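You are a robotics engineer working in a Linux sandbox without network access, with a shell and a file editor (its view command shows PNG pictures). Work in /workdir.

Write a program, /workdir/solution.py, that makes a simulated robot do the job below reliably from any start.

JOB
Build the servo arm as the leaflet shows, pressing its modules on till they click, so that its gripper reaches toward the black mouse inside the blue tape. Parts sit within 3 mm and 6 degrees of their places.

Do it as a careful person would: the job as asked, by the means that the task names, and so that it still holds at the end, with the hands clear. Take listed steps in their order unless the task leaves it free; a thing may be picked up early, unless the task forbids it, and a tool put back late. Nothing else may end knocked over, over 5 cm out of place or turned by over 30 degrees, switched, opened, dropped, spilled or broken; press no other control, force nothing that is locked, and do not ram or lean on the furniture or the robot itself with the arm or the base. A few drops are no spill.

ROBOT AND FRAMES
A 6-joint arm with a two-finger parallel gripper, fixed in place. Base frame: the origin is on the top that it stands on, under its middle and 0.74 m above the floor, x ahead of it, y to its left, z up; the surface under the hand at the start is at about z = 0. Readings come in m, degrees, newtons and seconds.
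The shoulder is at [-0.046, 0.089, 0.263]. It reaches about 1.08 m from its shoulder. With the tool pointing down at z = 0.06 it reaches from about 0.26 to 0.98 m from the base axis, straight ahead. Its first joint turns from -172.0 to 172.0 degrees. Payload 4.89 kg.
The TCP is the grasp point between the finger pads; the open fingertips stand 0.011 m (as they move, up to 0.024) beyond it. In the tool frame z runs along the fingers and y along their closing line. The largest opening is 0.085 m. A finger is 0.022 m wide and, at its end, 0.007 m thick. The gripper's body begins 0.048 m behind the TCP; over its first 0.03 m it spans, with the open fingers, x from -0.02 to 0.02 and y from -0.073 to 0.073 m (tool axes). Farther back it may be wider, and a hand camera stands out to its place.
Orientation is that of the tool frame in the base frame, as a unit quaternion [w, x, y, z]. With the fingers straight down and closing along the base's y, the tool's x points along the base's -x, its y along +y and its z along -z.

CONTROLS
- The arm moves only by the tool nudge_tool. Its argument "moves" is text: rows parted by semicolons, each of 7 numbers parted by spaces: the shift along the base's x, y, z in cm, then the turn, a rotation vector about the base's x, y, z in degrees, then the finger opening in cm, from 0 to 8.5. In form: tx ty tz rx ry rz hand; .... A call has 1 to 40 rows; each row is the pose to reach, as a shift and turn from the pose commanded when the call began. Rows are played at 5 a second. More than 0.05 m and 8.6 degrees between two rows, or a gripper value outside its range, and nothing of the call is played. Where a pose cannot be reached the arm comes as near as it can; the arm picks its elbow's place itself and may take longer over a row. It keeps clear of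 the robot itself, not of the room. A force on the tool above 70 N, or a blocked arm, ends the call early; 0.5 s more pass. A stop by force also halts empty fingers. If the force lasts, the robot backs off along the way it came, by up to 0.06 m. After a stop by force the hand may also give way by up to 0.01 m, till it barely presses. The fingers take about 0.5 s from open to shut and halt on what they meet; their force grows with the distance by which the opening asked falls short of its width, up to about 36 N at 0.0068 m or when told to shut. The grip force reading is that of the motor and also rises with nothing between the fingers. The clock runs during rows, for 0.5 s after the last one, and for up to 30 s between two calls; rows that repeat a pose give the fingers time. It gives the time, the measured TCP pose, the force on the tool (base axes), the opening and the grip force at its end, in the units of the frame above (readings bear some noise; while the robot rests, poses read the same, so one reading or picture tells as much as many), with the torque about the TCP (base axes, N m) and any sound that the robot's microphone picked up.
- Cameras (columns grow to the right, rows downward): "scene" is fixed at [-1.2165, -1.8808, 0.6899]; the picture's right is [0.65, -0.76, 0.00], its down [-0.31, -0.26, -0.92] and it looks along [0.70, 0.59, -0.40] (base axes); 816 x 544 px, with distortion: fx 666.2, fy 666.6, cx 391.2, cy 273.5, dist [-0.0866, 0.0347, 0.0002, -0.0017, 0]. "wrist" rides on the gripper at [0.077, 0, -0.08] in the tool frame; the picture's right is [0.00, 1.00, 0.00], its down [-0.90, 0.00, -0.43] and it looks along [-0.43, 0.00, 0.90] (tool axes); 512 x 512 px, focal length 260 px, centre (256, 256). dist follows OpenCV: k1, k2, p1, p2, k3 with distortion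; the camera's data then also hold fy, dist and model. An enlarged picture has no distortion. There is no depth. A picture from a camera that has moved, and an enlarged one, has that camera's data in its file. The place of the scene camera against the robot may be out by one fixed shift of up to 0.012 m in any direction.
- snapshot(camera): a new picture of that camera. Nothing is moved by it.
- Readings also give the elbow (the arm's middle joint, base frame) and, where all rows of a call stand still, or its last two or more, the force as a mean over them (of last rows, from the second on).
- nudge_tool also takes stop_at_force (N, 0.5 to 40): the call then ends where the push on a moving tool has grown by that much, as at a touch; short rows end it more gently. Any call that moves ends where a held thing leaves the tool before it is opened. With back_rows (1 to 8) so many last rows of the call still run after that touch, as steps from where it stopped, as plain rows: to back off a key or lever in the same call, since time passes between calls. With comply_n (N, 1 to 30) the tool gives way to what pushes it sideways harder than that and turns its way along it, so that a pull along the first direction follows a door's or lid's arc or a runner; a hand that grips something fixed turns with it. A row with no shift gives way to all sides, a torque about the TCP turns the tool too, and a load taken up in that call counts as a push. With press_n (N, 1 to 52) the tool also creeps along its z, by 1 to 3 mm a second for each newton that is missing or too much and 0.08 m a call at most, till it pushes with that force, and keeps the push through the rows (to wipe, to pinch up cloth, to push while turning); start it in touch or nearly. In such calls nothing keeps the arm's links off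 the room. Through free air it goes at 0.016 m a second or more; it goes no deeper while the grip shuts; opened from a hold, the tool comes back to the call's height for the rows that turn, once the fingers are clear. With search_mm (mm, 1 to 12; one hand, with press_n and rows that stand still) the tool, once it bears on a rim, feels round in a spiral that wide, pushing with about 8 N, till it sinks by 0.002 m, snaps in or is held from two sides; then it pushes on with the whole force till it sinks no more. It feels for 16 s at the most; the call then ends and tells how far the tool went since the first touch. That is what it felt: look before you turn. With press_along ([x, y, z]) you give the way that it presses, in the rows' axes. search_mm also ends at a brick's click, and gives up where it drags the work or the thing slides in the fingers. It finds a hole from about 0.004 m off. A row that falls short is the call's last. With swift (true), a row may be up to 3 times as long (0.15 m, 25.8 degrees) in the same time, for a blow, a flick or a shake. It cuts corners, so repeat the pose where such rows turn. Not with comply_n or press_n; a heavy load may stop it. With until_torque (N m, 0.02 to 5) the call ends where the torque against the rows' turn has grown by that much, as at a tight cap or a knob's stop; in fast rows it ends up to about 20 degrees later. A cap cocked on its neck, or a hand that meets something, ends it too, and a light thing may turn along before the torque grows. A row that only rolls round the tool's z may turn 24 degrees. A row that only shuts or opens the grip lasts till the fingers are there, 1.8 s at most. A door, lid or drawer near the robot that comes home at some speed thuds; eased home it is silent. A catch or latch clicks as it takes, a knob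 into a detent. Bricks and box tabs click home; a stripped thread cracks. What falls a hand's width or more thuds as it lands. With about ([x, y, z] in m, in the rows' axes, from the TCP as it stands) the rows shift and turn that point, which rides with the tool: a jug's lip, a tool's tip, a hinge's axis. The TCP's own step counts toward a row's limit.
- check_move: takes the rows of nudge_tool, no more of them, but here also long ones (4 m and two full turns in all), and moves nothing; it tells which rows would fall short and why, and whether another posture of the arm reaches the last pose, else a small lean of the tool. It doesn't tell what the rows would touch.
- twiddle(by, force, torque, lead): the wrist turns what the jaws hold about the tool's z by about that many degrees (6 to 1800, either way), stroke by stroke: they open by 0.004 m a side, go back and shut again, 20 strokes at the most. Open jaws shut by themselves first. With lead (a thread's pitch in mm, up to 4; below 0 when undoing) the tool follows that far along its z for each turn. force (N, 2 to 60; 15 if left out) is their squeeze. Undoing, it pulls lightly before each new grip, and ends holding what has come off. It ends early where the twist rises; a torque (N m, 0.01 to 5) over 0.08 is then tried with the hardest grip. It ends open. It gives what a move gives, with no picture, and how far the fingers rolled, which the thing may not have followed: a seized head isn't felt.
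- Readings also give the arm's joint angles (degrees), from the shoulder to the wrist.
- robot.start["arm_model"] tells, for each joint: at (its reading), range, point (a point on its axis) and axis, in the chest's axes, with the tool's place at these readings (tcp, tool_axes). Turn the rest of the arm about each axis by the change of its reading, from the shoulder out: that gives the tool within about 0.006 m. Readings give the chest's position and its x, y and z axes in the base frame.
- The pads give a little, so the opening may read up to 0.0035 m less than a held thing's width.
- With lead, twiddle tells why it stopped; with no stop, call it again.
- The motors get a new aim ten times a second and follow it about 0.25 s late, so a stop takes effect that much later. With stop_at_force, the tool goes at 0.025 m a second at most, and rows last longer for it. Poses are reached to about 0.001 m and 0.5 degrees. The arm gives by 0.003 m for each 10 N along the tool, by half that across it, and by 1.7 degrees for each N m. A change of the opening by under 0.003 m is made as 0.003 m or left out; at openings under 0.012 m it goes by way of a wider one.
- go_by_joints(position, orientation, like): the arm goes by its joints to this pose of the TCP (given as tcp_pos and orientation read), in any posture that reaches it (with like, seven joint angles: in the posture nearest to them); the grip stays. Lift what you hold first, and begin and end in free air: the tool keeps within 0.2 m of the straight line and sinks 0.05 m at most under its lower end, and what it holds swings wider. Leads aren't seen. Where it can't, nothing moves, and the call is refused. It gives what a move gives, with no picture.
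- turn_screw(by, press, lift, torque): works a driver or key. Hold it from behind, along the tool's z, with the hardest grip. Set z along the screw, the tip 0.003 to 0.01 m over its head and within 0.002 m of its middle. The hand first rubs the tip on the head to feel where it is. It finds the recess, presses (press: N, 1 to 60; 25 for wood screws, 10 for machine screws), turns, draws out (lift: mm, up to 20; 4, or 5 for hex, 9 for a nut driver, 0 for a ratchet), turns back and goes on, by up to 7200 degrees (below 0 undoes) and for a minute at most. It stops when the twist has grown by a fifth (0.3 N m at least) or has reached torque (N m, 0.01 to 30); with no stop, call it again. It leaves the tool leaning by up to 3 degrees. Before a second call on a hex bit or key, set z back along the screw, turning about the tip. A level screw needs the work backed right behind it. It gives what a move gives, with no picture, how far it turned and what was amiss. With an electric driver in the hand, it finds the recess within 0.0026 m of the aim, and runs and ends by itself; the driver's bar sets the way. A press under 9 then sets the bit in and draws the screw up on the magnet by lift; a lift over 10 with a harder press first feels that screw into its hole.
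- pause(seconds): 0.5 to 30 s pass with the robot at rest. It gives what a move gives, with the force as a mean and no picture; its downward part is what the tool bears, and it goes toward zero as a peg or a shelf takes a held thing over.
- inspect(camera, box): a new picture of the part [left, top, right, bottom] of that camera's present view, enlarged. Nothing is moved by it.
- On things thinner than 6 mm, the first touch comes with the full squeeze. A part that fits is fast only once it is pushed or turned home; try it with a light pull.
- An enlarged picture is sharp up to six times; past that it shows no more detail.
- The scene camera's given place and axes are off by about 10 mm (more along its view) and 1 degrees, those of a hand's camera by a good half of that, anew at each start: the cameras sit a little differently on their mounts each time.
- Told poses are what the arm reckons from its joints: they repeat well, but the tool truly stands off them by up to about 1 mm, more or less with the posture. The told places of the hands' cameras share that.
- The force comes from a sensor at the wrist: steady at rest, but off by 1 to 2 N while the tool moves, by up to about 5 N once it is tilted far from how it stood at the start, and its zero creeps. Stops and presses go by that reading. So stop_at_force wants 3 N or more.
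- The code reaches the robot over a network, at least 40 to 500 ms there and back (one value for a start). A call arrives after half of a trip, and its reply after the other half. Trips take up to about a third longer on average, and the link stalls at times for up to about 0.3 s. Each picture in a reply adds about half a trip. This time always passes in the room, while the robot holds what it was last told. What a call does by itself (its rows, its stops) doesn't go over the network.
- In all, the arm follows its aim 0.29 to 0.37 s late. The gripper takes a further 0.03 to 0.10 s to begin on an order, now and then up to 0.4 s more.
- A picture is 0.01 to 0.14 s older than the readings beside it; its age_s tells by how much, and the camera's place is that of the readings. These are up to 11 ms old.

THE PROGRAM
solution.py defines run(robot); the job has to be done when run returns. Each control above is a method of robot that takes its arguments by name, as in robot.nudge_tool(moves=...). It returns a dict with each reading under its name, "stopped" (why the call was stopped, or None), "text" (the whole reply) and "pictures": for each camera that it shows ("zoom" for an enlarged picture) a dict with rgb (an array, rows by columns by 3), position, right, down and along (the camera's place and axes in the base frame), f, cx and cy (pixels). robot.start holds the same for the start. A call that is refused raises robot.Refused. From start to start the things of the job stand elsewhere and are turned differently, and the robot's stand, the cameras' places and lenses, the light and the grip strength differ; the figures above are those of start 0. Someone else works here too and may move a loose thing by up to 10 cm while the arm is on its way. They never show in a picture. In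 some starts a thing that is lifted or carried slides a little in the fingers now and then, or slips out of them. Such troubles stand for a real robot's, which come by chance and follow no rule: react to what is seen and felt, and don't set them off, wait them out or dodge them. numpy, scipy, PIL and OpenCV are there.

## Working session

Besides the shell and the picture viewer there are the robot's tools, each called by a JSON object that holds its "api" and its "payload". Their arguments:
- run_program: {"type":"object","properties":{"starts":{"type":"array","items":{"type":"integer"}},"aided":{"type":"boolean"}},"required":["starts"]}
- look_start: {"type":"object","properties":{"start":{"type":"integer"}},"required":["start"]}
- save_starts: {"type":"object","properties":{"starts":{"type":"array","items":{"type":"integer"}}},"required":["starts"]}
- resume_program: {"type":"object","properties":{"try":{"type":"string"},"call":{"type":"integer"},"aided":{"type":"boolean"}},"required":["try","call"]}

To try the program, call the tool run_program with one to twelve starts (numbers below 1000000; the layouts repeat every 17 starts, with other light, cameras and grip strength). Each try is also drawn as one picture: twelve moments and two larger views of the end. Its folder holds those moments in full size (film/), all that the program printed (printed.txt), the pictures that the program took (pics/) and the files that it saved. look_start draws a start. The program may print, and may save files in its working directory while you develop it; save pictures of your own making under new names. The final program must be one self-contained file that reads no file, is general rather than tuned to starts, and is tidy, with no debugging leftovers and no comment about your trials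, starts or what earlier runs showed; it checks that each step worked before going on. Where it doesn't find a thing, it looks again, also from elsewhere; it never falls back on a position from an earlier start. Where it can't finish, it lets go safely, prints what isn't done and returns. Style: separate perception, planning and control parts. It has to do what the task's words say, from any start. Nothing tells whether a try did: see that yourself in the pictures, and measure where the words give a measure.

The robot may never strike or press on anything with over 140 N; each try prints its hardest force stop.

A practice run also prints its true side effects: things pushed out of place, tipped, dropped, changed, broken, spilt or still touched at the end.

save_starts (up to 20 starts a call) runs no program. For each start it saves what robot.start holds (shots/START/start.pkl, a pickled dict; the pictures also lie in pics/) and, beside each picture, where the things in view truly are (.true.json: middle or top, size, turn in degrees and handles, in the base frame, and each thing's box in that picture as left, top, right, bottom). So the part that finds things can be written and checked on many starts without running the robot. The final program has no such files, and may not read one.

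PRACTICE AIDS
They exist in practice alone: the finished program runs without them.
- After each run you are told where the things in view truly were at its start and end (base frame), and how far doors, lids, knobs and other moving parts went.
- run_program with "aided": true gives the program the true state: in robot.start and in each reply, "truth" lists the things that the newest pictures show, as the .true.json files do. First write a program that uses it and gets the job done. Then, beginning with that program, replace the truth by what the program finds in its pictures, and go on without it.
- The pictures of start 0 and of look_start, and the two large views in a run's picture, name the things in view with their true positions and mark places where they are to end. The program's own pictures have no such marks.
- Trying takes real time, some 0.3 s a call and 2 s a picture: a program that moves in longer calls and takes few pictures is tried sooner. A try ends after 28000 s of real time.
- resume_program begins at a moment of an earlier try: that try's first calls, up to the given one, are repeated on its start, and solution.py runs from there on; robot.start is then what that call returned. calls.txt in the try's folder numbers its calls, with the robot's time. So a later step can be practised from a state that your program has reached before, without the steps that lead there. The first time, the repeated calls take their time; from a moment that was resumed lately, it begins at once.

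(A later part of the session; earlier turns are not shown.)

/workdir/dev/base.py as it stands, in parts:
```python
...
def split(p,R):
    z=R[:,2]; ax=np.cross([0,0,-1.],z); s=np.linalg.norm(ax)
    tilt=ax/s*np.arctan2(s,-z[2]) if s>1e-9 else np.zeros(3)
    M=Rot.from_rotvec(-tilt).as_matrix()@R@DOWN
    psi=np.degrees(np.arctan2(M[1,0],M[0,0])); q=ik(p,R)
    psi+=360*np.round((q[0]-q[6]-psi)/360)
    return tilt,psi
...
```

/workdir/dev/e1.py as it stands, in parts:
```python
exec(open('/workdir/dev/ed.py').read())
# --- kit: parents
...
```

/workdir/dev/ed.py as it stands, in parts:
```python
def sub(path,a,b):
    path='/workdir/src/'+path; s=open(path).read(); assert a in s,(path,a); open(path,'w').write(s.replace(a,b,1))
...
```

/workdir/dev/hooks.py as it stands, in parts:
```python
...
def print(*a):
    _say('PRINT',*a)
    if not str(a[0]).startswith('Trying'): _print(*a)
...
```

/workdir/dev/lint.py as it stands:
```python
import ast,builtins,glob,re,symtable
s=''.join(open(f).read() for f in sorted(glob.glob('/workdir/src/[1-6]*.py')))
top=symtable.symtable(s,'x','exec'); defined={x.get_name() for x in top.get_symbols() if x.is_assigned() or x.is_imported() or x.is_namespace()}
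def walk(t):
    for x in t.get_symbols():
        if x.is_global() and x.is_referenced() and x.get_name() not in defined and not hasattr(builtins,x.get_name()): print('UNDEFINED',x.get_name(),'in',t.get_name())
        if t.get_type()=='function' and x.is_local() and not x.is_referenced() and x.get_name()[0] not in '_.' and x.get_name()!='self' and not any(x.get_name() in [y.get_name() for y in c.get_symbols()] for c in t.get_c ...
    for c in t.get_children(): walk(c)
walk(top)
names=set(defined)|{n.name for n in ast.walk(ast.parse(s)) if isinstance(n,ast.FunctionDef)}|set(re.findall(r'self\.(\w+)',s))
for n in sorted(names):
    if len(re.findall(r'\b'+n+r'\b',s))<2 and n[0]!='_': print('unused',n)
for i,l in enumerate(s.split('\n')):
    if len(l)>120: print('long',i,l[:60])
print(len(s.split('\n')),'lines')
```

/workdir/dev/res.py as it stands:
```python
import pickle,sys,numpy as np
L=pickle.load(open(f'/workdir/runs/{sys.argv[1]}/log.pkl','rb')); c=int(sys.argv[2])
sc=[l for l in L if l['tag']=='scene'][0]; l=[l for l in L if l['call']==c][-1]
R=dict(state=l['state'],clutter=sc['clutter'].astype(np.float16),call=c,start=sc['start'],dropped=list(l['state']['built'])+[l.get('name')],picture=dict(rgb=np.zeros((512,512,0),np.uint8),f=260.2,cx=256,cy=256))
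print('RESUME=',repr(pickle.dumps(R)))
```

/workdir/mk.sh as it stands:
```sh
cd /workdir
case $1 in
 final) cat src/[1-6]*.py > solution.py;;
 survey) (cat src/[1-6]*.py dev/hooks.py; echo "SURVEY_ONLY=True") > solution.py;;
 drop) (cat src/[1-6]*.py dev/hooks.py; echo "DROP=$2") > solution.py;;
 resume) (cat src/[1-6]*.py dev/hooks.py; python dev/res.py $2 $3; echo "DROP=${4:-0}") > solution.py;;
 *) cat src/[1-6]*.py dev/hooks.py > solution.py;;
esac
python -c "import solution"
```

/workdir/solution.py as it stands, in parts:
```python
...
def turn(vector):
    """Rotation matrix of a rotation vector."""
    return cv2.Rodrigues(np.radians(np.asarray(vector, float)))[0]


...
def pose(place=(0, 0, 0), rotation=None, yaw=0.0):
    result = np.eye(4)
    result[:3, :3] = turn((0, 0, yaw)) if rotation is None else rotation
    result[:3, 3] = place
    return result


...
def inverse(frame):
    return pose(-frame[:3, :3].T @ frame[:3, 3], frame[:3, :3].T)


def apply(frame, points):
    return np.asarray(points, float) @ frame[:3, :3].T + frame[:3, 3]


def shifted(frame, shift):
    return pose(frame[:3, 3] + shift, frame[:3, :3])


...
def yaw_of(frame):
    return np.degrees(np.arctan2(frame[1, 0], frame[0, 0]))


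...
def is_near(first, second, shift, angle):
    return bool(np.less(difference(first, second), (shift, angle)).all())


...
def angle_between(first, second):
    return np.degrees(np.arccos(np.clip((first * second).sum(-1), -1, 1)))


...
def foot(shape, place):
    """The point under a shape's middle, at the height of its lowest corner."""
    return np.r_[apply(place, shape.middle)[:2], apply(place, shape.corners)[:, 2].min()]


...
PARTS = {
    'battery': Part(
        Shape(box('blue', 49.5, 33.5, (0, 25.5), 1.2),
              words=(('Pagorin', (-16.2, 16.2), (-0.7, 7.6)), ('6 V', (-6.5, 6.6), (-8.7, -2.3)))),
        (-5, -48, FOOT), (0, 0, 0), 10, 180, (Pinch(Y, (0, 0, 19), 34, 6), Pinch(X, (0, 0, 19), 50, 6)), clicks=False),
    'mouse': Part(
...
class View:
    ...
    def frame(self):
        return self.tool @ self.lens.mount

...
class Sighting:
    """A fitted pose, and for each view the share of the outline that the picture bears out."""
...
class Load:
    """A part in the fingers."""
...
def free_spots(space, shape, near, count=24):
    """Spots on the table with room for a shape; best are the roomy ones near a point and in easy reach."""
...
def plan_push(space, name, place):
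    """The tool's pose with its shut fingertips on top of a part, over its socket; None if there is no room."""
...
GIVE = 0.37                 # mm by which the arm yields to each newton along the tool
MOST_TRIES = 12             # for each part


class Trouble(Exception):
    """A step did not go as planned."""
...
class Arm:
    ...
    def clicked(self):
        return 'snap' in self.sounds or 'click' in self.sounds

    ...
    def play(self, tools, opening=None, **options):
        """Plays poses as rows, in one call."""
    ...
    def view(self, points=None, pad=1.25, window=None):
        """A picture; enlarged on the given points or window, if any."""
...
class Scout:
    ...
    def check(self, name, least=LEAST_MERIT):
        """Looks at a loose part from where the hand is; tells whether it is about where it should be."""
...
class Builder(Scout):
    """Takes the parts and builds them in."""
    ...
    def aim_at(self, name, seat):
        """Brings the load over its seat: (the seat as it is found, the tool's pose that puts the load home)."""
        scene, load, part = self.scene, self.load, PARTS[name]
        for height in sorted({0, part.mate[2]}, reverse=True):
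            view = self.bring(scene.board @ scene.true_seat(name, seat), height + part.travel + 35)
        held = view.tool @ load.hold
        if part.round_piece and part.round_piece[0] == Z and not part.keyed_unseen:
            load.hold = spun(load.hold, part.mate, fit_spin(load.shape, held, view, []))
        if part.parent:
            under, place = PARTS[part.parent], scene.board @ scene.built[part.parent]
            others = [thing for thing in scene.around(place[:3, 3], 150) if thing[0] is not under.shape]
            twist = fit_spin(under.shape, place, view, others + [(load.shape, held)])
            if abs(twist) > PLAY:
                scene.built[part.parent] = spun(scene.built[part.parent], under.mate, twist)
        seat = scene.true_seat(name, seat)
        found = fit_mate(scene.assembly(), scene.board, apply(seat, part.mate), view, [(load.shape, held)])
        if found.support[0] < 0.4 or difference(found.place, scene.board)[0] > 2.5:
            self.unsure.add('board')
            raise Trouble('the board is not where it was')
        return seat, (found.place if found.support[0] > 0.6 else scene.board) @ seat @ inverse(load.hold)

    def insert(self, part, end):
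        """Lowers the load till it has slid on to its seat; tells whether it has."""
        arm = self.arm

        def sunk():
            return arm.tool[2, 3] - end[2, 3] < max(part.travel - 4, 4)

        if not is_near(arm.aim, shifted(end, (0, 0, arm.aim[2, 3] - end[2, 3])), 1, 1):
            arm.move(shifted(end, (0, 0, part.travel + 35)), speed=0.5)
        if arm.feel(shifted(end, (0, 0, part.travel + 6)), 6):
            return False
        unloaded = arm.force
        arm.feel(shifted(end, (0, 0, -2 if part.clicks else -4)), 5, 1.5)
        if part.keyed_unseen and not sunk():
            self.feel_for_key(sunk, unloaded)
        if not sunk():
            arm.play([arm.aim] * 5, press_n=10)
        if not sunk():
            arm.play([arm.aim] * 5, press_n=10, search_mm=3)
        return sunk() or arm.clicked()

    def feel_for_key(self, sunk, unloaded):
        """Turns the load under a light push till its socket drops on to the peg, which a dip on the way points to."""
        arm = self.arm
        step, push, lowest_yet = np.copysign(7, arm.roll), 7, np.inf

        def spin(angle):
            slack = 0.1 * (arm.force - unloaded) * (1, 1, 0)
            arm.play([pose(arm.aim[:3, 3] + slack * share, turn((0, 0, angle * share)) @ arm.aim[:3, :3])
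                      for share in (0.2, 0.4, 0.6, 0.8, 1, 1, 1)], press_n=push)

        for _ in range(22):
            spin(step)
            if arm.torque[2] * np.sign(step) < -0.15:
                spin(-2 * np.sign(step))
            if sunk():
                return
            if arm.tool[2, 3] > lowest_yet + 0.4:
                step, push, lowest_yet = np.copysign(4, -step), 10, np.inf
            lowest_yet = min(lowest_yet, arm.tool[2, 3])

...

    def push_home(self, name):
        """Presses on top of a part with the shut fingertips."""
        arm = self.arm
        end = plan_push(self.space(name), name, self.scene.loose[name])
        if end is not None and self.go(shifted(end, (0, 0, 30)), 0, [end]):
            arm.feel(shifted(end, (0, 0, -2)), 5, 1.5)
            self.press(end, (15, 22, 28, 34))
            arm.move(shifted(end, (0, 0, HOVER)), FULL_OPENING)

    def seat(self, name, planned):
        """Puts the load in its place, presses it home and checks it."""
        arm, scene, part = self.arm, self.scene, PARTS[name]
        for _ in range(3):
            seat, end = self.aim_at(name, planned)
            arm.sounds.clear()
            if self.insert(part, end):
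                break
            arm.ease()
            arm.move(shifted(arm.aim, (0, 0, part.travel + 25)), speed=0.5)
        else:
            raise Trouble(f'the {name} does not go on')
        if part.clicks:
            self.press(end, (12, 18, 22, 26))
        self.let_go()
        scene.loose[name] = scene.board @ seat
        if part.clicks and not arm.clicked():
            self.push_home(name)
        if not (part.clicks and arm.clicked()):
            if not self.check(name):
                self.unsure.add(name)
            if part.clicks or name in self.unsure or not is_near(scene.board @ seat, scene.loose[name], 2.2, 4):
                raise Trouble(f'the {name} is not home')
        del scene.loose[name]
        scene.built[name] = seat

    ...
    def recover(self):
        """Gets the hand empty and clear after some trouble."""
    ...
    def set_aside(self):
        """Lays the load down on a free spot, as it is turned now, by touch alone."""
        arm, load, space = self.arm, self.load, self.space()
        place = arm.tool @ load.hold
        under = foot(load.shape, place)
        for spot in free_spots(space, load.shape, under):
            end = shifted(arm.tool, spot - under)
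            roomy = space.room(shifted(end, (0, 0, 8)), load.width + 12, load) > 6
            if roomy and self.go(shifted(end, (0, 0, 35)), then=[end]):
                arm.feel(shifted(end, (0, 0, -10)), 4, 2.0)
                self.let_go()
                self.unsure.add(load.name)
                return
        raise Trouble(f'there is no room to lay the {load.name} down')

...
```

View /workdir/dev/o.png

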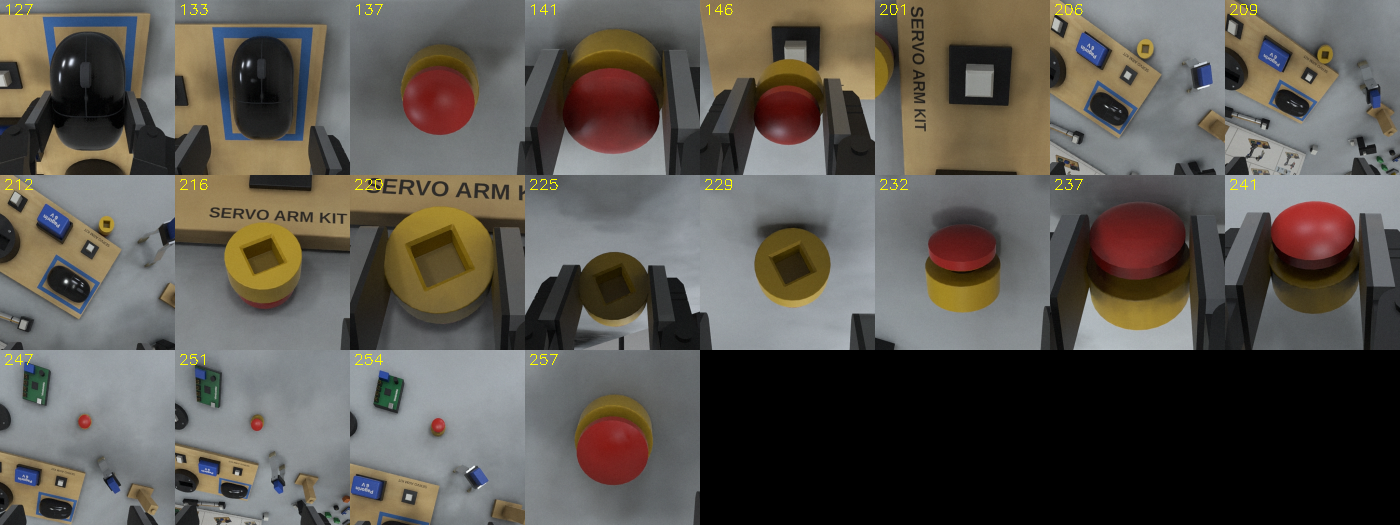

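```bash
cd /workdir && sh mk.sh && cat >> solution.py <<'EOF'
_adv=Builder.advance
def _a(self,name):
    if name=='controller': raise SystemExit
    return _adv(self,name)
Builder.advance=_a
EOF
python -c "import solution"; for f in runs/02[3-6]_start*/log.txt; do awk '/advance stop button/{s=1} /advance controller/{s=0} s&&/press_n.: (7|10)}/{n++} s&&/search_mm/{m++} END{printf "%d/%d ",n,m}' $f; done
```

```text
5/0 6/0 2/0 7/0 4/0 8/0 4/0 9/0 4/0 6/0 6/0 3/0 0/0 12/0 8/0 0/0 10/0 7/0 
```

{"api": "run_program", "payload": {"starts": [254321], "aided": true}}

```text
start 254321: the program ran to its end; ended at 765 s after 379 calls; force stops 0; side effects: none; picture: runs/031_start254321/film.png
truly, at the start (base frame, m): arm battery middle [0.355, 0.308, 0.013], turned -16.0 degrees; black mouse middle [0.446, 0.368, 0.016], turned -79.0 degrees; servo controller middle [0.598, -0.013, 0.012], turned -92.0 degrees; red stop button middle [0.301, 0.379, 0.013], turned -103.0 degrees; base servo middle [0.84, 0.347, 0.024], turned -35.0 degrees; turntable middle [0.678, 0.063, 0.012], turned -68.0 degrees; shoulder servo middle [0.835, 0.282, 0.024], turned -173.0 degrees; upper arm link middle [0.856, 0.214, 0.039], turned -116.0 degrees; blue elbow servo middle [1.001, 0.217, 0.024], turned 151.0 degrees; forearm tube middle [0.63, 0.391, 0.013], turned 10.0 degrees; counterweight middle [0.789, 0.147, 0.008], turned -133.0 degrees; wrist servo middle [0.269, 0.275, 0.033], turned -128.0 degrees; small gripper middle [0.414, 0.118, 0.06], turned -131.0 degrees; white camera middle [0.377, 0.393, 0.013], turned -168.0 degrees; wooden gripper stand middle [0.305, 0.165, 0.047], turned 0.0 degrees; arm base board middle [0.605, 0.22, 0.019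], turned 0.0 degrees
truly, at the end (base frame, m): arm battery middle [0.597, 0.17, 0.029], turned 0.0 degrees; black mouse middle [0.518, 0.254, 0.03], turned 0.0 degrees; servo controller middle [0.598, -0.013, 0.012], turned -92.0 degrees; red stop button middle [0.517, 0.17, 0.03], turned 1.0 degrees; base servo middle [0.84, 0.347, 0.024], turned -35.0 degrees; turntable middle [0.678, 0.063, 0.012], turned -68.0 degrees; shoulder servo middle [0.835, 0.282, 0.024], turned -173.0 degrees; upper arm link middle [0.856, 0.214, 0.039], turned -116.0 degrees; blue elbow servo middle [1.001, 0.217, 0.024], turned 151.0 degrees; forearm tube middle [0.63, 0.391, 0.013], turned 10.0 degrees; counterweight middle [0.789, 0.147, 0.008], turned -133.0 degrees; wrist servo middle [0.269, 0.275, 0.033], turned -128.0 degrees; small gripper middle [0.414, 0.118, 0.06], turned -131.0 degrees; white camera middle [0.377, 0.393, 0.013], turned -168.0 degrees; arm base board middle [0.602, 0.218, 0.019], turned 0.0 degrees; wooden gripper stand middle [0.305, 0.165, 0.047], turned 0.0 degrees
drops 0 slips 1 other retries 3
```

```bash
cd /workdir && awk '/advance stop button/{s=1} s' runs/031_start254321/log.txt | sed "s/{'press_n': /p/; s/{'stop_at_force': /s/; s/\['the tool.*//" | cut -c1-135 | head -75
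```

```text
[165 309s] advance stop button
[168 315s]    examine stop button 0.97 [-0.08  0.07 -0.01] [-0.  0. -0.] (0.2s)
[176 328s]    slide_in_hand [-0.76 -0.04  3.95] [-0.    8.01  0.  ] (0.1s)
[176 328s]    fit_mate [1.] [-0.12 -0.11  0.06] [-0.    0.    0.01] (0.0s)
[178 333s]       s6} h 15.2 [-0.19  0.15] F [0.5 0.2 0.1] Tz -0.03 w 29.6 []
[179 335s]       s5} h 10.6 [-0.09  0.25] F [0.6 0.4 0.6] Tz -0.01 w 29.6 ['stopped in row 7: touch']
[180 338s]       p7} h 10.5 [0.31 0.55] F [-1.3 -0.1  8.9] Tz -0.01 w 29.6 []
[181 340s]       p7} h 10.4 [0.41 0.75] F [0.4 2.2 5.1] Tz -0.02 w 29.6 []
[182 343s]       p7} h 10.3 [0.41 1.05] F [0.8 2.4 7.7] Tz -0.03 w 29.6 []
[183 345s]       p7} h 10.1 [0.61 1.35] F [1.9 3.7 6.8] Tz -0.04 w 29.6 []
[184 347s]       p7} h 9.9 [0.91 1.65] F [0.5 2.3 5.1] Tz -0.02 w 29.6 []
[185 350s]       p7} h 9.6 [0.81 1.15] F [0.5 2.5 7.8] Tz -0.02 w 29.6 []
[186 352s]       p7} h 9.6 [0.21 0.85] F [2.5 0.7 4.7] Tz -0.01 w 29.6 []
[187 354s]       p7} h 9.6 [0.41 1.35] F [-2.   0.1  7.9] Tz -0.02 w 29.6 []
[188 357s]       p7} h 9.4 [0.31 1.65] F [0.2 2.1 7.8] Tz -0.02 w 29.6 []
[189 359s]       p7} h 9.4 [0.01 1.95] F [0.4 1.8 5.1] Tz -0.01 w 29.6 []
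[190 362s]       p7} h 9.4 [0.11 2.05] F [-1.9  0.8  8.2] Tz -0.03 w 29.6 []
[191 364s]       p7} h 9.4 [0.31 2.05] F [-2.2  0.3  8.3] Tz -0.02 w 29.6 []
[192 366s]       p7} h 9.4 [-0.19  1.85] F [-1.3  0.3  8.2] Tz -0.01 w 29.6 []
[193 369s]       p7} h 9.6 [-0.69  2.05] F [-1.4  0.7  7.9] Tz -0.02 w 29.6 []
[194 371s]       p7} h 9.6 [-0.79  2.25] F [-1.2  1.1  5.6] Tz -0.01 w 29.6 []
[195 373s]       p7} h 9.6 [-1.09  2.55] F [-0.5  2.3  7.7] Tz 0.01 w 29.6 []
[196 376s]       p7} h 9.4 [-1.39  2.15] F [-2.4  0.4  8.2] Tz -0.01 w 29.6 []
[197 378s]       p7} h 9.5 [-1.59  1.95] F [-2.5  0.7  7.8] Tz 0.0 w 29.6 []
[198 380s]       p7} h 9.4 [-1.89  1.85] F [-1.3  1.   5.6] Tz 0.01 w 29.6 []
[199 383s]       p7} h 9.4 [-2.19  1.95] F [-0.8 -0.2  6.1] Tz 0.0 w 29.6 []
[200 385s]       p7} h 9.4 [-1.99  2.05] F [-1.4  0.   5.8] Tz 0.01 w 29.6 []
[201 387s]       p7} h 9.4 [-2.19  1.95] F [-1.7 -1.5  7.8] Tz -0.01 w 29.6 []
[202 389s]       p10} h 9.4 [-2.19  2.05] F [-2.1 -1.2 10.3] Tz -0.01 w 29.6 []
[203 407s]       p10, 'search_mm': 3} h 3.3 [-1.99  2.15] F [ 3.  -0.3  8.7] Tz 0.05 w 29.6 
[204 408s]       p12} h 3.2 [-1.99  2.15] F [ 2.7 -0.5 11.4] Tz 0.05 w 29.6 []
[205 410s]       p18} h 3.2 [-1.99  2.15] F [ 1.  -0.6 16.6] Tz 0.04 w 29.6 []
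[206 412s]       p22} h 2.9 [-1.99  2.35] F [ 0.5 -0.5 19.4] Tz 0.06 w 30.0 []
[207 414s]       p26} h 1.0 [-1.89  2.75] F [-1.7 -2.7 22.9] Tz 0.04 w 30.0 []
[210 420s] push_home stop button
[213 430s]       s5} h -0.3 [-0.46  0.12] F [0.1 0.1 0.8] Tz 0.02 w 0.0 ['stopped in row 23: touch']
[214 432s]       p15} h -0.6 [0.34 0.22] F [-3.5 -0.8 14.4] Tz 0.04 w 0.0 []
[215 434s]       p22} h -0.7 [0.34 0.22] F [-2.3 -0.6 20.9] Tz 0.05 w 0.0 []
[216 436s]       p28} h -0.8 [0.44 0.22] F [-3.5 -0.8 26.7] Tz 0.06 w 0.0 []
[217 438s]       p34} h -0.9 [0.64 0.32] F [-5.5 -1.5 34.8] Tz 0.06 w 0.0 []
[220 442s]    TRUTH moved battery [0.6, 0.172, 0.029] -> [0.597, 0.17, 0.029] 0.0 0
[220 442s]    TRUTH moved mouse [0.52, 0.255, 0.03] -> [0.518, 0.253, 0.03] 0.0 0
[220 442s]    TRUTH moved arm base board [0.605, 0.22, 0.019] -> [0.602, 0.218, 0.019] 0.0 0
[220 442s]    examine stop button 0.18 [ 0.08 -1.17 -0.01] [-0.  0.  0.] (0.3s)
[220 442s] PRINT Trying again: the stop button is not home.
[220 442s] recover
[222 446s] find_again stop button
[231 458s]    seek stop button 0.61 [516. 210.  27.] tilt 180 up [ 0. -0. -1.] TRUE [516. 213.  30.] tilt 135 (1.8s)
[243 475s]    study stop button 0.78 [516. 213.  30.] tilt 132 up [-0.25  0.7  -0.67] 4 views TRUE [516. 213.  30.] tilt 135 (5.6s)
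[243 475s] advance stop button
[243 475s]    plan_remedy stop button w 30 lean 23/20 tip 0 room 7.8 from [516. 213.  30.] tilt 132 up [-0.25  0.7  -0.67] to [385. 260
[246 490s]    examine stop button 0.58 [ 0.1  -0.07  0.02] [-0.   0.  -0.9] (0.4s)
[251 500s] put_down
[255 508s]       s4}  [381.9 248.3  29.4] F [-1.2  0.1  1.8] Tz -0.04 w 30.0 ['stopped in row 16: touch']
[258 512s]    examine stop button 0.83 [ 0.95 -0.41  0.01] [ 0.   -0.    0.73] (0.4s)
[258 512s] advance stop button
[258 512s]    plan_remedy stop button w 30 lean 30/60 tip 0 room 9.0 from [386. 260.  15.] tilt 90 up [-0.29  0.96  0.  ] to [485.  20.
[261 518s]    examine stop button 0.92 [0.22 0.17 0.03] [ 0.   -0.    0.04] (0.3s)
[266 527s] put_down
[270 537s]       s4}  [474.7  10.1  26. ] F [-3.3  0.8  3.7] Tz -0.32 w 30.0 ['stopped in row 15: touch']
[275 544s]    examine stop button 0.95 [-0.32  0.04 -0.09] [ 0. -0.  0.] (0.2s)
[275 544s] advance stop button
[278 554s]    examine stop button 0.98 [0.12 0.02 0.04] [0. 0. 0.] (0.2s)
[286 567s]    fit_mate [0.53] [ 1.4  -1.63 -0.01] [ 0.   -0.    0.03] (0.1s)
[287 570s]       s6} h 16.0 [0.14 0.24] F [0.2 0.7 0.2] Tz 0.01 w 29.6 []
[288 572s]       s5} h 10.2 [ 0.04 -0.36] F [0.1 0.6 0.9] Tz 0.02 w 29.6 ['stopped in row 7: touch']
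[289 574s]       p7} h 10.2 [ 0.24 -0.76] F [-1.2  0.5  6.2] Tz 0.01 w 29.6 []
[290 576s]       p7} h 10.2 [ 0.34 -0.56] F [ 0.1 -1.4  8.3] Tz 0.03 w 29.6 []
[291 579s]       p7} h 10.1 [ 0.14 -1.16] F [-1.1  0.1  6. ] Tz 0.01 w 29.6 []
[292 581s]       p7} h 10.1 [ 0.04 -1.16] F [ 0.8 -1.2  5.4] Tz 0.02 w 29.6 []
[293 584s]       p7} h 10.1 [ 0.24 -1.36] F [ 0.1 -1.1  8. ] Tz 0.01 w 29.6 []
[294 586s]       p7} h 10.1 [ 0.44 -1.46] F [ 0.7 -1.1  5.5] Tz 0.02 w 29.6 []
[295 588s]       p7} h 10.1 [ 0.44 -1.66] F [ 0.2 -1.5  8. ] Tz 0.01 w 29.6 []
[296 591s]       p7} h 10.1 [ 1.04 -1.36] F [ 0.9 -0.9  5.5] Tz 0.03 w 29.6 []
[297 593s]       p7} h 10.0 [ 1.04 -1.56] F [-1.1  0.5  8.5] Tz 0.0 w 29.6 []
```

```bash
cd /workdir && awk '/advance stop button/{s=1} s' runs/031_start254321/log.txt | sed "s/{'press_n': /p/; s/{'stop_at_force': /s/; s/\['the tool.*//" | cut -c1-125 | tail -n +76 | grep -v "p7}" | head -32; echo; grep -h "sank\|search_mm" runs/031_start254321/log.txt | cut -c80-330
```

```text
[311 626s]       p10} h 10.2 [ 1.24 -3.86] F [ 0.7 -2.3  8.5] Tz 0.03 w 29.6 []
[312 643s]       p10, 'search_mm': 3} h 9.3 [-0.06 -1.16] F [-0.8 -1.2  8.3] Tz 0.0 w 30.0 
[317 652s]    slide_in_hand [-0.1   0.13 -0.93] [ 0.02  1.89 -0.  ] (0.1s)
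[317 652s]    fit_mate [0.4] [-0.14 -0.45  0.  ] [ 0.  0. -0.] (0.1s)
[317 652s] PRINT Trying again: the board is not where it was.
[317 652s] recover
[319 656s] set_aside
[322 664s]       s4} h 0.1 [-0.03  0.09] F [0.2 0.7 0.8] Tz 0.02 w 30.0 ['stopped in row 20: touch']
[333 684s]    refit_board [0.91 0.8  0.79] [-3.45 -1.78 -0.03] [-0.01  0.01 -0.04] (0.6s)
[333 684s] find_again stop button
[342 699s]    seek stop button 0.83 [485.  20.  13.] tilt 0 up [0. 0. 1.]; 0.30 [625. 234.  29.] tilt 90 up [ 0.29 -0.96  0. 
[342 699s] advance stop button
[345 706s]    examine stop button 0.98 [0.28 0.05 0.08] [-0.  0.  0.] (0.2s)
[348 713s]       width 0.0 30
[349 715s] PRINT Trying again: the fingers did not close on the stop button.
[349 715s] recover
[351 719s] find_again stop button
[360 730s]    seek stop button 0.90 [511.  98.  13.] tilt 0 up [-0.  0.  1.] TRUE [511.  98.  13.] tilt 0 (1.0s)
[360 730s] advance stop button
[363 735s]    examine stop button 0.98 [ 0.03 -0.26  0.05] [-0.  0. -0.] (0.2s)
[371 748s]    fit_mate [1.] [ 0.23 -0.24  0.18] [-0.  0. -0.] (0.1s)
[372 751s]       s6} h 15.9 [-0.12 -0.37] F [0.1 0.7 0.4] Tz 0.02 w 30.0 []
[373 753s]       s5} h 9.2 [ 0.28 -0.47] F [-0.3  0.6  1.4] Tz 0.01 w 30.0 ['stopped in row 8: touch']
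[376 760s]       p12} h 0.0 [ 0.08 -0.07] F [-3.2  0.  11.6] Tz 0.01 w 30.0 ['heard: snap']
[379 765s] end cpu 112

.3  8.7] Tz 0.05 w 29.6 ['the tool went since the first touch: [-0.0001, 0.0002, -0.0062]']
.2  8.3] Tz 0.0 w 30.0 ['the tool went since the first touch: [-0.0014, 0.0026, -0.0009]']
```

```bash
cd /workdir && for f in runs/02[1-6]_start*/log.txt; do awk -v F=$(basename $(dirname $f)) '/ advance /{if(s)print F, n, s, "p:"p, "search:"m, t; s=""; n=$4" "$5; p=0; m=0; t=""} /slide_in_hand/{x=$0; sub(/.*slide_in_hand/,"",x); sub(/\([0-9.]*s\)/,"",x); s=s x} /press_n/{p++} /search_mm/{m++} /push_home/{t=t" push_home"} /put_down/{t=t" put_down"} /Trying/{x=$0; sub(/.*again:/,"",x); t=t x} END{if(s)print F,n,s,"p:"p,"search:"m,t}' $f; done | cut -c1-190 | head -50; grep -c push_home runs/02[1-6]_start*/log.txt | grep -v ":0" | sed 's#runs/##; s#/log.txt##' | tr '\n' ' '
```

```text
021_start0 upper arm  [ 0.08 -0.14  3.55] [ 0.01 -0.28 -0.01]  p:2 search:0  put_down
021_start0 forearm   [0.18 0.01 3.12] [-0.01 -3.27  0.05]  p:3 search:0 
021_start0 wrist servo  [-0.54  0.04  1.23] [-0.05 -2.28  0.06]  p:3 search:0 
021_start0 camera   [ 0.04 -0.02  2.86] [-0.   -0.42  0.  ]  p:2 search:0 
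021_start1 battery   [ 0.31 -0.05  0.17] [-0.   -2.22 -0.  ]  p:0 search:0 
021_start1 mouse   [ 0.11 -0.05 -0.31] [ 0.01 -1.62  0.03]  p:0 search:0 
021_start2 battery   [ 0.88 -0.09 -0.73] [-0.01 -1.71  0.02]  p:1 search:0 
021_start2 mouse   [ 0.2  -0.08 -0.3 ] [ 0.   -1.22  0.01]  p:0 search:0 
021_start3 mouse   [ 0.27 -0.03 -0.24] [ 0.02 -1.84 -0.  ]  p:0 search:0 
021_start3 stop button  [0.25 0.   2.43] [ 0.   -0.09 -0.  ]  p:15 search:0  the part slipped out of the fingers. the stop button was not found. the stop button was not found. the stop butto
022_start2 mouse   [ 0.31 -0.01 -0.23] [ 0.02 -1.88  0.07]  p:0 search:0 
022_start2 forearm   [-0.34 -0.05 -0.52] [0.   0.64 0.02]  p:3 search:0 
022_start3 battery   [ 0.03 -0.01  3.14] [ 0.   -1.26  0.01]  p:0 search:0 
022_start3 mouse   [ 0.23 -0.05 -0.26] [ 0.01 -1.68  0.01]  p:0 search:0 
022_start3 stop button  [ 0.07 -0.01  1.02] [ 0.   -0.05  0.  ]  p:4 search:0 
022_start3 forearm   [-0.02  0.01  0.59] [-0.    0.65  0.01]  p:3 search:0 
022_start3 gripper   [ 0.25 -0.09  2.56] [ 0.05 -0.25  0.  ]  p:3 search:0 
022_start4 mouse   [ 0.2  -0.01  0.17] [ 0.02 -1.63  0.06]  p:0 search:0 
022_start4 controller   [-0.02 -0.01  5.4 ] [-0.07 -0.09  0.08]  p:2 search:0 
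022_start4 wrist servo  [-0.93  0.18  2.28] [-0.02 -4.6   0.01]  p:0 search:0  the arm fell short of its aim.
022_start4 gripper   [-0.09 -0.01  2.5 ] [ 0.01 -0.95  0.02]  p:5 search:1 
022_start6 battery   [-0.57  0.01 -0.57] [ 0.    0.51 -0.02]  p:0 search:0 
022_start7 battery   [-0.22 -0.02  1.06] [ 0.   -4.55  0.01]  p:0 search:0 
022_start7 mouse   [ 0.22 -0.04 -0.07] [ 0.01 -1.53  0.  ]  p:0 search:0 
022_start7 forearm   [0.05 0.02 1.06] [ 0.    0.72 -0.01]  p:4 search:0 
022_start8 forearm   [-0.02 -0.01  0.98] [-0.01  0.77  0.01]  p:3 search:0 
023_start11 battery   [ 0.43 -0.08  0.02] [ 0.01 -6.06 -0.02]  p:0 search:0 
023_start11 mouse   [ 0.35 -0.14 -0.31] [ 0.01 -2.9   0.05]  p:0 search:0 
023_start12 battery   [ 0.04 -0.07  0.39] [-0.   -2.86 -0.04]  p:0 search:0 
023_start12 turntable   [-0.2  -0.03  4.7 ] [ 0.01 -0.23  0.02]  p:5 search:1 
023_start12 shoulder servo  [ 0.32 -0.01  3.44] [-0.01  4.16  0.03]  p:2 search:1 
023_start13 battery   [0.21 0.02 0.18] [-0.   -2.39 -0.  ]  p:0 search:0 
023_start13 forearm   [-0.09  0.12  0.71] [-0.    1.14  0.06]  p:3 search:0 
023_start15 forearm   [-0.06  0.05  0.49] [-0.    0.65  0.02]  p:3 search:0 
023_start16 mouse   [ 0.13 -0.07 -0.44] [0.01 1.62 0.05]  p:0 search:0 
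023_start16 upper arm  [-0.96  0.05  9.36] [ 0.02  0.82 -0.02]  p:2 search:0  put_down
023_start16 forearm   [-0.04  0.07  0.69] [-0.01  0.82 -0.04]  p:3 search:0 
023_start9 battery   [ 0.24 -0.02  0.17] [-0.01 -2.63  0.03]  p:0 search:0 
023_start9 mouse   [ 0.23 -0.05  0.14] [ 0.01 -1.7  -0.07]  p:0 search:0 
023_start9 forearm   [-0.05  0.06  0.68] [0.   0.87 0.01]  p:3 search:0 
024_start10 forearm   [0.11 0.03 0.8 ] [-0.    0.36  0.  ]  p:3 search:0 
024_start11 battery   [ 0.45 -0.04 -0.04] [ 0.02 -5.18 -0.03]  p:0 search:0 
024_start11 mouse   [ 0.33 -0.15 -0.13] [ 0.02 -3.02  0.06]  p:0 search:0 
024_start12 battery   [ 0.01 -0.07  0.25] [-0.01 -2.14  0.01]  p:0 search:0 
024_start12 shoulder servo  [-0.24 -0.03  2.59] [0.   2.54 0.01]  p:0 search:0  put_down
024_start12 upper arm  [-0.46 -0.04  4.3 ] [-0.    0.14  0.  ]  p:2 search:0  put_down put_down put_down
024_start12 elbow servo  [ 5.92 -0.06 24.38] [-0.02  0.62  0.02]  p:0 search:0  put_down
024_start12 forearm   [ 0.01 -0.06  0.64] [-0.01  0.6   0.06]  p:3 search:0 
024_start12 camera   [-0.07 -0.03  1.64] [ 0.   -0.08 -0.  ]  p:2 search:0 
024_start5 forearm   [-0.04 -0.03  0.63] [-0.01  0.64  0.05]  p:3 search:0 
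```

```bash
cd /workdir && python - <<'EOF'
import glob,re,numpy as np
R=[];T=[]
for f in sorted(glob.glob('runs/02[2-6]_start*/log.txt')):
    n=None
    for l in open(f):
        if ' advance ' in l: n=l.split('advance ')[1].strip()
        if 'fit_mate' in l:
            v=[float(x) for x in re.findall(r'-?\d+\.\d*|nan',l.split('fit_mate')[1])]
            R.append((v[0],np.linalg.norm(v[1:4]),n,f[5:-8]))
        if 'slide_in_hand [' in l and n not in('battery','mouse'):
            v=[float(x) for x in re.findall(r'-?\d+\.\d*',l.split('slide_in_hand')[1])]; T.append(round(abs(v[4]),1))
print(len(R)); print(sorted((r[0],round(float(r[1]),1),r[2],r[3]) for r in R)[:10]); print(sorted(((round(float(r[1]),1),r[0],r[2]) for r in R),reverse=True)[:8]); print(sorted(T)[-15:])
EOF
cat dev/ed.py | head -20
```

```text
355
[(0.61, 1.7, 'gripper', '023_start12'), (0.63, 2.0, 'forearm', '023_start12'), (0.69, 0.6, 'forearm', '023_start14'), (0.7, 0.1, 'wrist servo', '024_start11'), (0.7, 2.3, 'camera', '023_start12'), (0.72, 0.5, 'forearm', '022_start8'), (0.73, 0.4, 'wrist servo', '022_start2'), (0.73, 0.6, 'upper arm link', '023_start12'), (0.74, 0.4, 'forearm', '022_start4'), (0.74, 0.5, 'forearm', '023_start9')]
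[(2.3, 0.7, 'camera'), (2.0, 0.63, 'forearm'), (1.9, 0.92, 'counterweight'), (1.7, 0.61, 'gripper'), (1.6, 0.93, 'wrist servo'), (1.6, 0.87, 'camera'), (1.4, 0.99, 'camera'), (1.4, 0.98, 'camera')]
[2.5, 2.5, 2.8, 2.9, 2.9, 2.9, 3.3, 3.4, 3.7, 3.9, 4.1, 4.2, 4.6, 6.8, 15.8]
def sub(path,a,b):
    path='/workdir/src/'+path; s=open(path).read(); assert a in s,(path,a); open(path,'w').write(s.replace(a,b,1))
def between(path,a,b,new):
    path='/workdir/src/'+path; s=open(path).read(); i=s.index(a); j=s.index(b,i) if b else len(s); open(path,'w').write(s[:i]+new+s[j:])
G,K,E,S,V,P,C,J='10_geometry.py','20_kit.py','30_edges.py','35_search.py','37_survey.py','40_planning.py','50_control.py','60_job.py'
```

```bash
cd /workdir && grep -h -B4 -A9 -E "slide_in_hand \[.*\] \[ ?-?0\.[0-9]* +-?(6\.[78]|15\.[78])" runs/02[2-6]_start*/log.txt | sed "s/{'press_n': /p/; s/{'stop_at_force': /s/" | cut -c1-150
```

```text
[404 727s]    examine forearm 0.90 [0.3  0.04 0.53] [ 0.   -0.01 -0.16] (0.2s)
[404 727s]    plan_remedy elbow servo w 42 lean 23/19 tip 0 room 9.0 from [ 794. -400.   22.] tilt 41 up [-0.66 -0.    0.75] to [ 794. -429.   24.] ti
[407 732s]    examine elbow servo 0.81 [-0.24 -0.36  0.34] [ 0.   -0.   -0.01] (0.4s)
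[412 741s] put_down
[415 744s]    slide_in_hand [-8.    0.   18.54] [-0.03 15.81  0.12] (2.9s)
[416 751s]       s4}  [ 774.4 -440.5   41.8] F [0.6 0.  0.2] Tz 0.02 w 41.9 ['stopped in row 16: touch']
[419 755s]    examine elbow servo 0.89 [ 1.65  0.25 -0.03] [-0.    0.01 -0.55] (0.5s)
[422 761s]    examine upper arm link 0.92 [-0.22  0.24 -0.12] [0.01 0.01 0.22] (0.2s)
[430 774s]    fit_spin shoulder servo 1.3 (0.1s)
[430 774s]    fit_mate [0.89] [0.34 0.77 0.02] [-0.   -0.    0.01] (0.1s)
[431 777s]       s6} h 16.2 [-0.02 -0.62] F [0.2 0.2 0.2] Tz 0.0 w 32.0 []
[432 780s]       s5} h 0.9 [ 0.28 -0.02] F [0.1 0.8 1.5] Tz 0.0 w 32.0 ['stopped in row 14: touch']
[433 782s]       p12} h 0.7 [ 0.38 -0.12] F [-1.6  2.  11.7] Tz -0.02 w 32.0 []
[434 784s]       p18} h 0.6 [ 0.58 -0.22] F [-3.   3.  16.3] Tz -0.02 w 32.0 []
--
[674 1236s] advance wrist servo
[674 1236s]    plan_remedy wrist servo w 20 lean 45/45 tip 0 room 9.0 from [ 821. -345.   17.] tilt 90 up [-0.  1.  0.] to [ 823. -344.   32.] tilt 0 
[677 1241s]    examine wrist servo 0.77 [ 0.19 -0.21  0.15] [ 0.01  0.01 -0.29] (0.2s)
[682 1249s] put_down
[685 1258s]    slide_in_hand [-0.08  0.03  3.09] [-0.02  6.83  0.04] (2.3s)
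[690 1270s]    examine wrist servo 0.91 [-1.17 -1.51 -0.45] [-0.   -0.01 -0.19] (0.3s)
[690 1270s] advance wrist servo
[693 1277s]    examine wrist servo 0.94 [-0.22 -0.56  0.11] [ 0.    0.01 -0.3 ] (0.2s)
[704 1295s]    fit_mate [0.85] [0.42 0.41 0.  ] [-0.   -0.    0.01] (0.1s)
[705 1298s]       s6} h 15.8 [-0.08 -0.12] F [0.5 0.2 0.2] Tz 0.0 w 28.0 []
[706 1300s]       s5} h 8.7 [-0.18  0.28] F [-0.1  0.6  1.3] Tz 0.0 w 28.0 ['stopped in row 8: touch']
[707 1302s]       p10} h 8.3 [-0.28  0.38] F [-3.2  3.4  8.7] Tz -0.04 w 28.0 []
[708 1305s]       p10, 'search_mm': 3} h 0.8 [-0.88  1.78] F [0.7 0.1 3. ] Tz -0.05 w 28.0 ['the tool went since the first touch: [-0.0008, 0.0012, -0
[709 1307s]       p12} h -0.3 [-1.08  2.08] F [-1.7  1.7 12.7] Tz -0.06 w 28.0 []
```

```bash
cd /workdir && cat > /tmp/e.py <<'EOF'
exec(open('/workdir/dev/ed.py').read())
sub(C,'''MOST_TRIES = 12             # for each part
''','''MOST_TRIES = 12             # for each part
MOST_TILT = 5.0             # of a part in the fingers that is to be pressed home
''')
sub(J,'''        held = view.tool @ load.hold
        if part.round_piece and''','''        if part.clicks and angle_between(-load.hold[:3, 2], np.array(Z)) > MOST_TILT:
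            raise Trouble(f'the {name} has tilted in the fingers')
        held = view.tool @ load.hold
        if part.round_piece and''')
sub(J,'''            self.feel_for_key(sunk, unloaded)
        if not sunk():
            arm.play([arm.aim] * 5, press_n=10)
        if not sunk():
''','''            self.feel_for_key(apply(self.load.hold, part.mate), sunk, unloaded)
        if not sunk():
            arm.play([arm.aim] * 5, press_n=10)
        if not (sunk() or part.keyed_unseen):
''')
sub(J,'''    def feel_for_key(self, sunk, unloaded):
        """Turns the load under a light push till its socket drops on to the peg, which a dip on the way points to."""
''','''    def feel_for_key(self, mouth, sunk, unloaded):
        """Turns the load under a light push till its socket drops on to the peg, which a dip on the way points to.

        It turns about the socket's mouth, a point in the tool's frame.
        """
''')
sub(J,'''            slack = 0.1 * (arm.force - unloaded) * (1, 1, 0)
            arm.play([pose(arm.aim[:3, 3] + slack * share, turn((0, 0, angle * share)) @ arm.aim[:3, :3])
                      for share in (0.2, 0.4, 0.6, 0.8, 1, 1, 1)], press_n=push)
''','''            slack, pivot = 0.1 * (arm.force - unloaded) * (1, 1, 0), apply(arm.aim, mouth)
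            arm.play([pose(pivot + slack * share, yaw=angle * share) @ shifted(arm.aim, -pivot)
                      for share in (0.2, 0.4, 0.6, 0.8, 1, 1, 1)], press_n=push)
''')
sub(J,'''    def push_home(self, name):
        """Presses on top of a part with the shut fingertips."""
        arm = self.arm
        end = plan_push(self.space(name), name, self.scene.loose[name])
''','''    def push_home(self, name, place):
        """Presses on top of a part with the shut fingertips, if it is seen to stand on its seat."""
        arm = self.arm
        if not (self.check(name) and is_near(place, self.scene.loose[name], 5, 5)):
            return
        end = plan_push(self.space(name), name, place)
''')
sub(J,'''        scene.loose[name] = scene.board @ seat
        if part.clicks and not arm.clicked():
            self.push_home(name)
        if not (part.clicks and arm.clicked()):
            if not self.check(name):
                self.unsure.add(name)
            if part.clicks or name in self.unsure or not is_near(scene.board @ seat, scene.loose[name], 2.2, 4):
                raise Trouble(f'the {name} is not home')
''','''        place = scene.loose[name] = scene.board @ seat
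        if part.clicks and not arm.clicked():
            self.push_home(name, place)
        if not (part.clicks and arm.clicked()):
            if not self.check(name):
                self.unsure |= {name, 'board'}
            if part.clicks or name in self.unsure or not is_near(place, scene.loose[name], 2.2, 4):
                raise Trouble(f'the {name} is not home')
''')
sub(J,'''        """Lays the load down on a free spot, as it is turned now, by touch alone."""
        arm, load, space = self.arm, self.load, self.space()
        place = arm.tool @ load.hold
        under = foot(load.shape, place)
        for spot in free_spots(space, load.shape, under):
            end = shifted(arm.tool, spot - under)
''','''        """Lays the load down on a free spot by touch alone: upright if it nearly is, else as it is turned now."""
        arm, load, space = self.arm, self.load, self.space()
        place = arm.tool @ load.hold
        if place[2, 2] > 0.9:
            place = pose(place[:3, 3], yaw=yaw_of(place))
        under = foot(load.shape, place)
        for spot in free_spots(space, load.shape, under):
            end = shifted(place, spot - under) @ inverse(load.hold)
''')
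EOF
python /tmp/e.py && cat > dev/stop_at.py <<'EOF'
_adv=Builder.advance
def _a(self,name):
    if name=='controller': raise SystemExit
    return _adv(self,name)
Builder.advance=_a
EOF
sh mk.sh && cat dev/stop_at.py >> solution.py && echo "MOST_TILT=20" >> solution.py && python -c "import solution" && python dev/lint.py | grep -v "unused local"
```

```text
unused run
2592 lines
```

{"api": "run_program", "payload": {"starts": [254321], "aided": true}}

```text
start 254321: the program ran to its end; ended at 258 s after 134 calls; force stops 0; side effects: none; picture: runs/032_start254321/film.png
truly, at the start (base frame, m): arm battery middle [0.355, 0.308, 0.013], turned -16.0 degrees; black mouse middle [0.446, 0.368, 0.016], turned -79.0 degrees; servo controller middle [0.598, -0.013, 0.012], turned -92.0 degrees; red stop button middle [0.301, 0.379, 0.013], turned -103.0 degrees; base servo middle [0.84, 0.347, 0.024], turned -35.0 degrees; turntable middle [0.678, 0.063, 0.012], turned -68.0 degrees; shoulder servo middle [0.835, 0.282, 0.024], turned -173.0 degrees; upper arm link middle [0.856, 0.214, 0.039], turned -116.0 degrees; blue elbow servo middle [1.001, 0.217, 0.024], turned 151.0 degrees; forearm tube middle [0.63, 0.391, 0.013], turned 10.0 degrees; counterweight middle [0.789, 0.147, 0.008], turned -133.0 degrees; wrist servo middle [0.269, 0.275, 0.033], turned -128.0 degrees; small gripper middle [0.414, 0.118, 0.06], turned -131.0 degrees; white camera middle [0.377, 0.393, 0.013], turned -168.0 degrees; wooden gripper stand middle [0.305, 0.165, 0.047], turned 0.0 degrees; arm base board middle [0.605, 0.22, 0.019], turned 0.0 degrees
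truly, at the end (base frame, m): arm battery middle [0.6, 0.172, 0.029], turned 0.0 degrees; black mouse middle [0.52, 0.255, 0.03], turned -1.0 degrees; servo controller middle [0.598, -0.013, 0.012], turned -92.0 degrees; red stop button middle [0.52, 0.172, 0.03], turned -91.0 degrees; base servo middle [0.84, 0.347, 0.024], turned -35.0 degrees; turntable middle [0.678, 0.063, 0.012], turned -68.0 degrees; shoulder servo middle [0.835, 0.282, 0.024], turned -173.0 degrees; upper arm link middle [0.856, 0.214, 0.039], turned -116.0 degrees; blue elbow servo middle [1.001, 0.217, 0.024], turned 151.0 degrees; forearm tube middle [0.63, 0.391, 0.013], turned 10.0 degrees; counterweight middle [0.789, 0.147, 0.008], turned -133.0 degrees; wrist servo middle [0.269, 0.275, 0.033], turned -128.0 degrees; small gripper middle [0.414, 0.118, 0.06], turned -131.0 degrees; white camera middle [0.377, 0.393, 0.013], turned -168.0 degrees; arm base board middle [0.605, 0.22, 0.019], turned 0.0 degrees; wooden gripper stand middle [0.305, 0.165, 0.047], turned 0.0 degrees
drops 0 slips 0 other retries 0
```

```bash
cd /workdir && awk '/advance stop button/{s=1} s' runs/032_start254321/log.txt | sed "s/{'press_n': /p/; s/{'stop_at_force': /s/; s/\['the tool.*//" | cut -c1-115 | head -45
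```

```text
[111 212s] advance stop button
[114 218s]    examine stop button 0.97 [-0.2  -0.29 -0.02] [-0.  0. -0.] (0.1s)
[122 231s]    fit_mate [1.] [ 0.15 -0.37  0.06] [-0.    0.    0.01] (0.0s)
[123 234s]       s6} h 15.9 [-0.    0.16] F [ 0.2 -0.1  0.2] Tz 0.02 w 30.0 []
[124 236s]       s5} h 10.3 [ 0.3  -0.04] F [0.1 0.1 0.5] Tz 0.01 w 30.0 ['stopped in row 7: touch']
[125 239s]       p7} h 10.3 [0.2  0.26] F [0.1 2.5 5.6] Tz -0.01 w 30.0 []
[126 241s]       p7} h 10.0 [-0.    0.26] F [-1.7  0.   8.9] Tz 0.0 w 30.0 []
[127 243s]       p7} h 9.5 [0.2  0.56] F [-2.   0.1  8.8] Tz 0.02 w 30.0 []
[128 246s]       p7} h 9.2 [0.2  0.56] F [-1.   0.2  5.9] Tz 0.0 w 30.0 []
[129 248s]       p7} h 8.6 [-0.1   0.46] F [-1.2  0.6  5.8] Tz 0.03 w 30.0 []
[130 250s]       p7} h 4.4 [-0.4   0.56] F [0.1 0.1 0.4] Tz 0.01 w 30.0 []
[131 252s]       p12} h -0.0 [-0.2   0.36] F [-4.  -0.7 11.3] Tz -0.01 w 30.0 ['heard: snap']
[134 258s] end cpu 73
```

```bash
cd /workdir && cat dev/res.py; sed -n 168,180p runs/031_start254321/calls.txt | tr '\n' ';'
```

```text
import pickle,sys,numpy as np
L=pickle.load(open(f'/workdir/runs/{sys.argv[1]}/log.pkl','rb')); c=int(sys.argv[2])
sc=[l for l in L if l['tag']=='scene'][0]; l=[l for l in L if l['call']==c][-1]
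R=dict(state=l['state'],clutter=sc['clutter'].astype(np.float16),call=c,start=sc['start'],dropped=list(l['state']['built'])+[l.get('name')],picture=dict(rgb=np.zeros((512,512,0),np.uint8),f=260.2,cx=256,cy=256))
print('RESUME=',repr(pickle.dumps(R)))
168 315.1 s inspect;169 317.1 s nudge_tool;170 319.9 s nudge_tool;171 321.9 s nudge_tool;172 322.3 s inspect;173 324.2 s nudge_tool;174 324.6 s check_move;175 328.2 s nudge_tool;176 328.5 s inspect;177 330.9 s nudge_tool;178 333.2 s nudge_tool;179 335.4 s nudge_tool;180 337.9 s nudge_tool;
```

```bash
cd /workdir && cat > dev/held.py <<'EOF'
_bd=Builder.build
def _b2(self):
    st=_pickle.loads(RESUME)['state']; n,w,h=st['load']; self.load=Load(n,w,h); self.in_hand=Sighting(*st['in_hand']); self.arm.opening=0; self.taken_at=self.arm.tool
    try: self.seat(n,pose(PARTS[n].seat,yaw=SEAT_YAW(self,n)))
    except Trouble as t: print('Trying again:',t); self.recover()
    _bd(self)
def SEAT_YAW(b,n): return round(yaw_of(inverse(b.scene.board)@b.arm.tool@b.load.hold)/90)*90
Builder.build=_b2
EOF
sh mk.sh resume 031_start254321 176 && cat dev/stop_at.py dev/held.py >> solution.py && echo "MOST_TILT=20" >> solution.py && python -c "import solution"
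```

```text
(no output)
```

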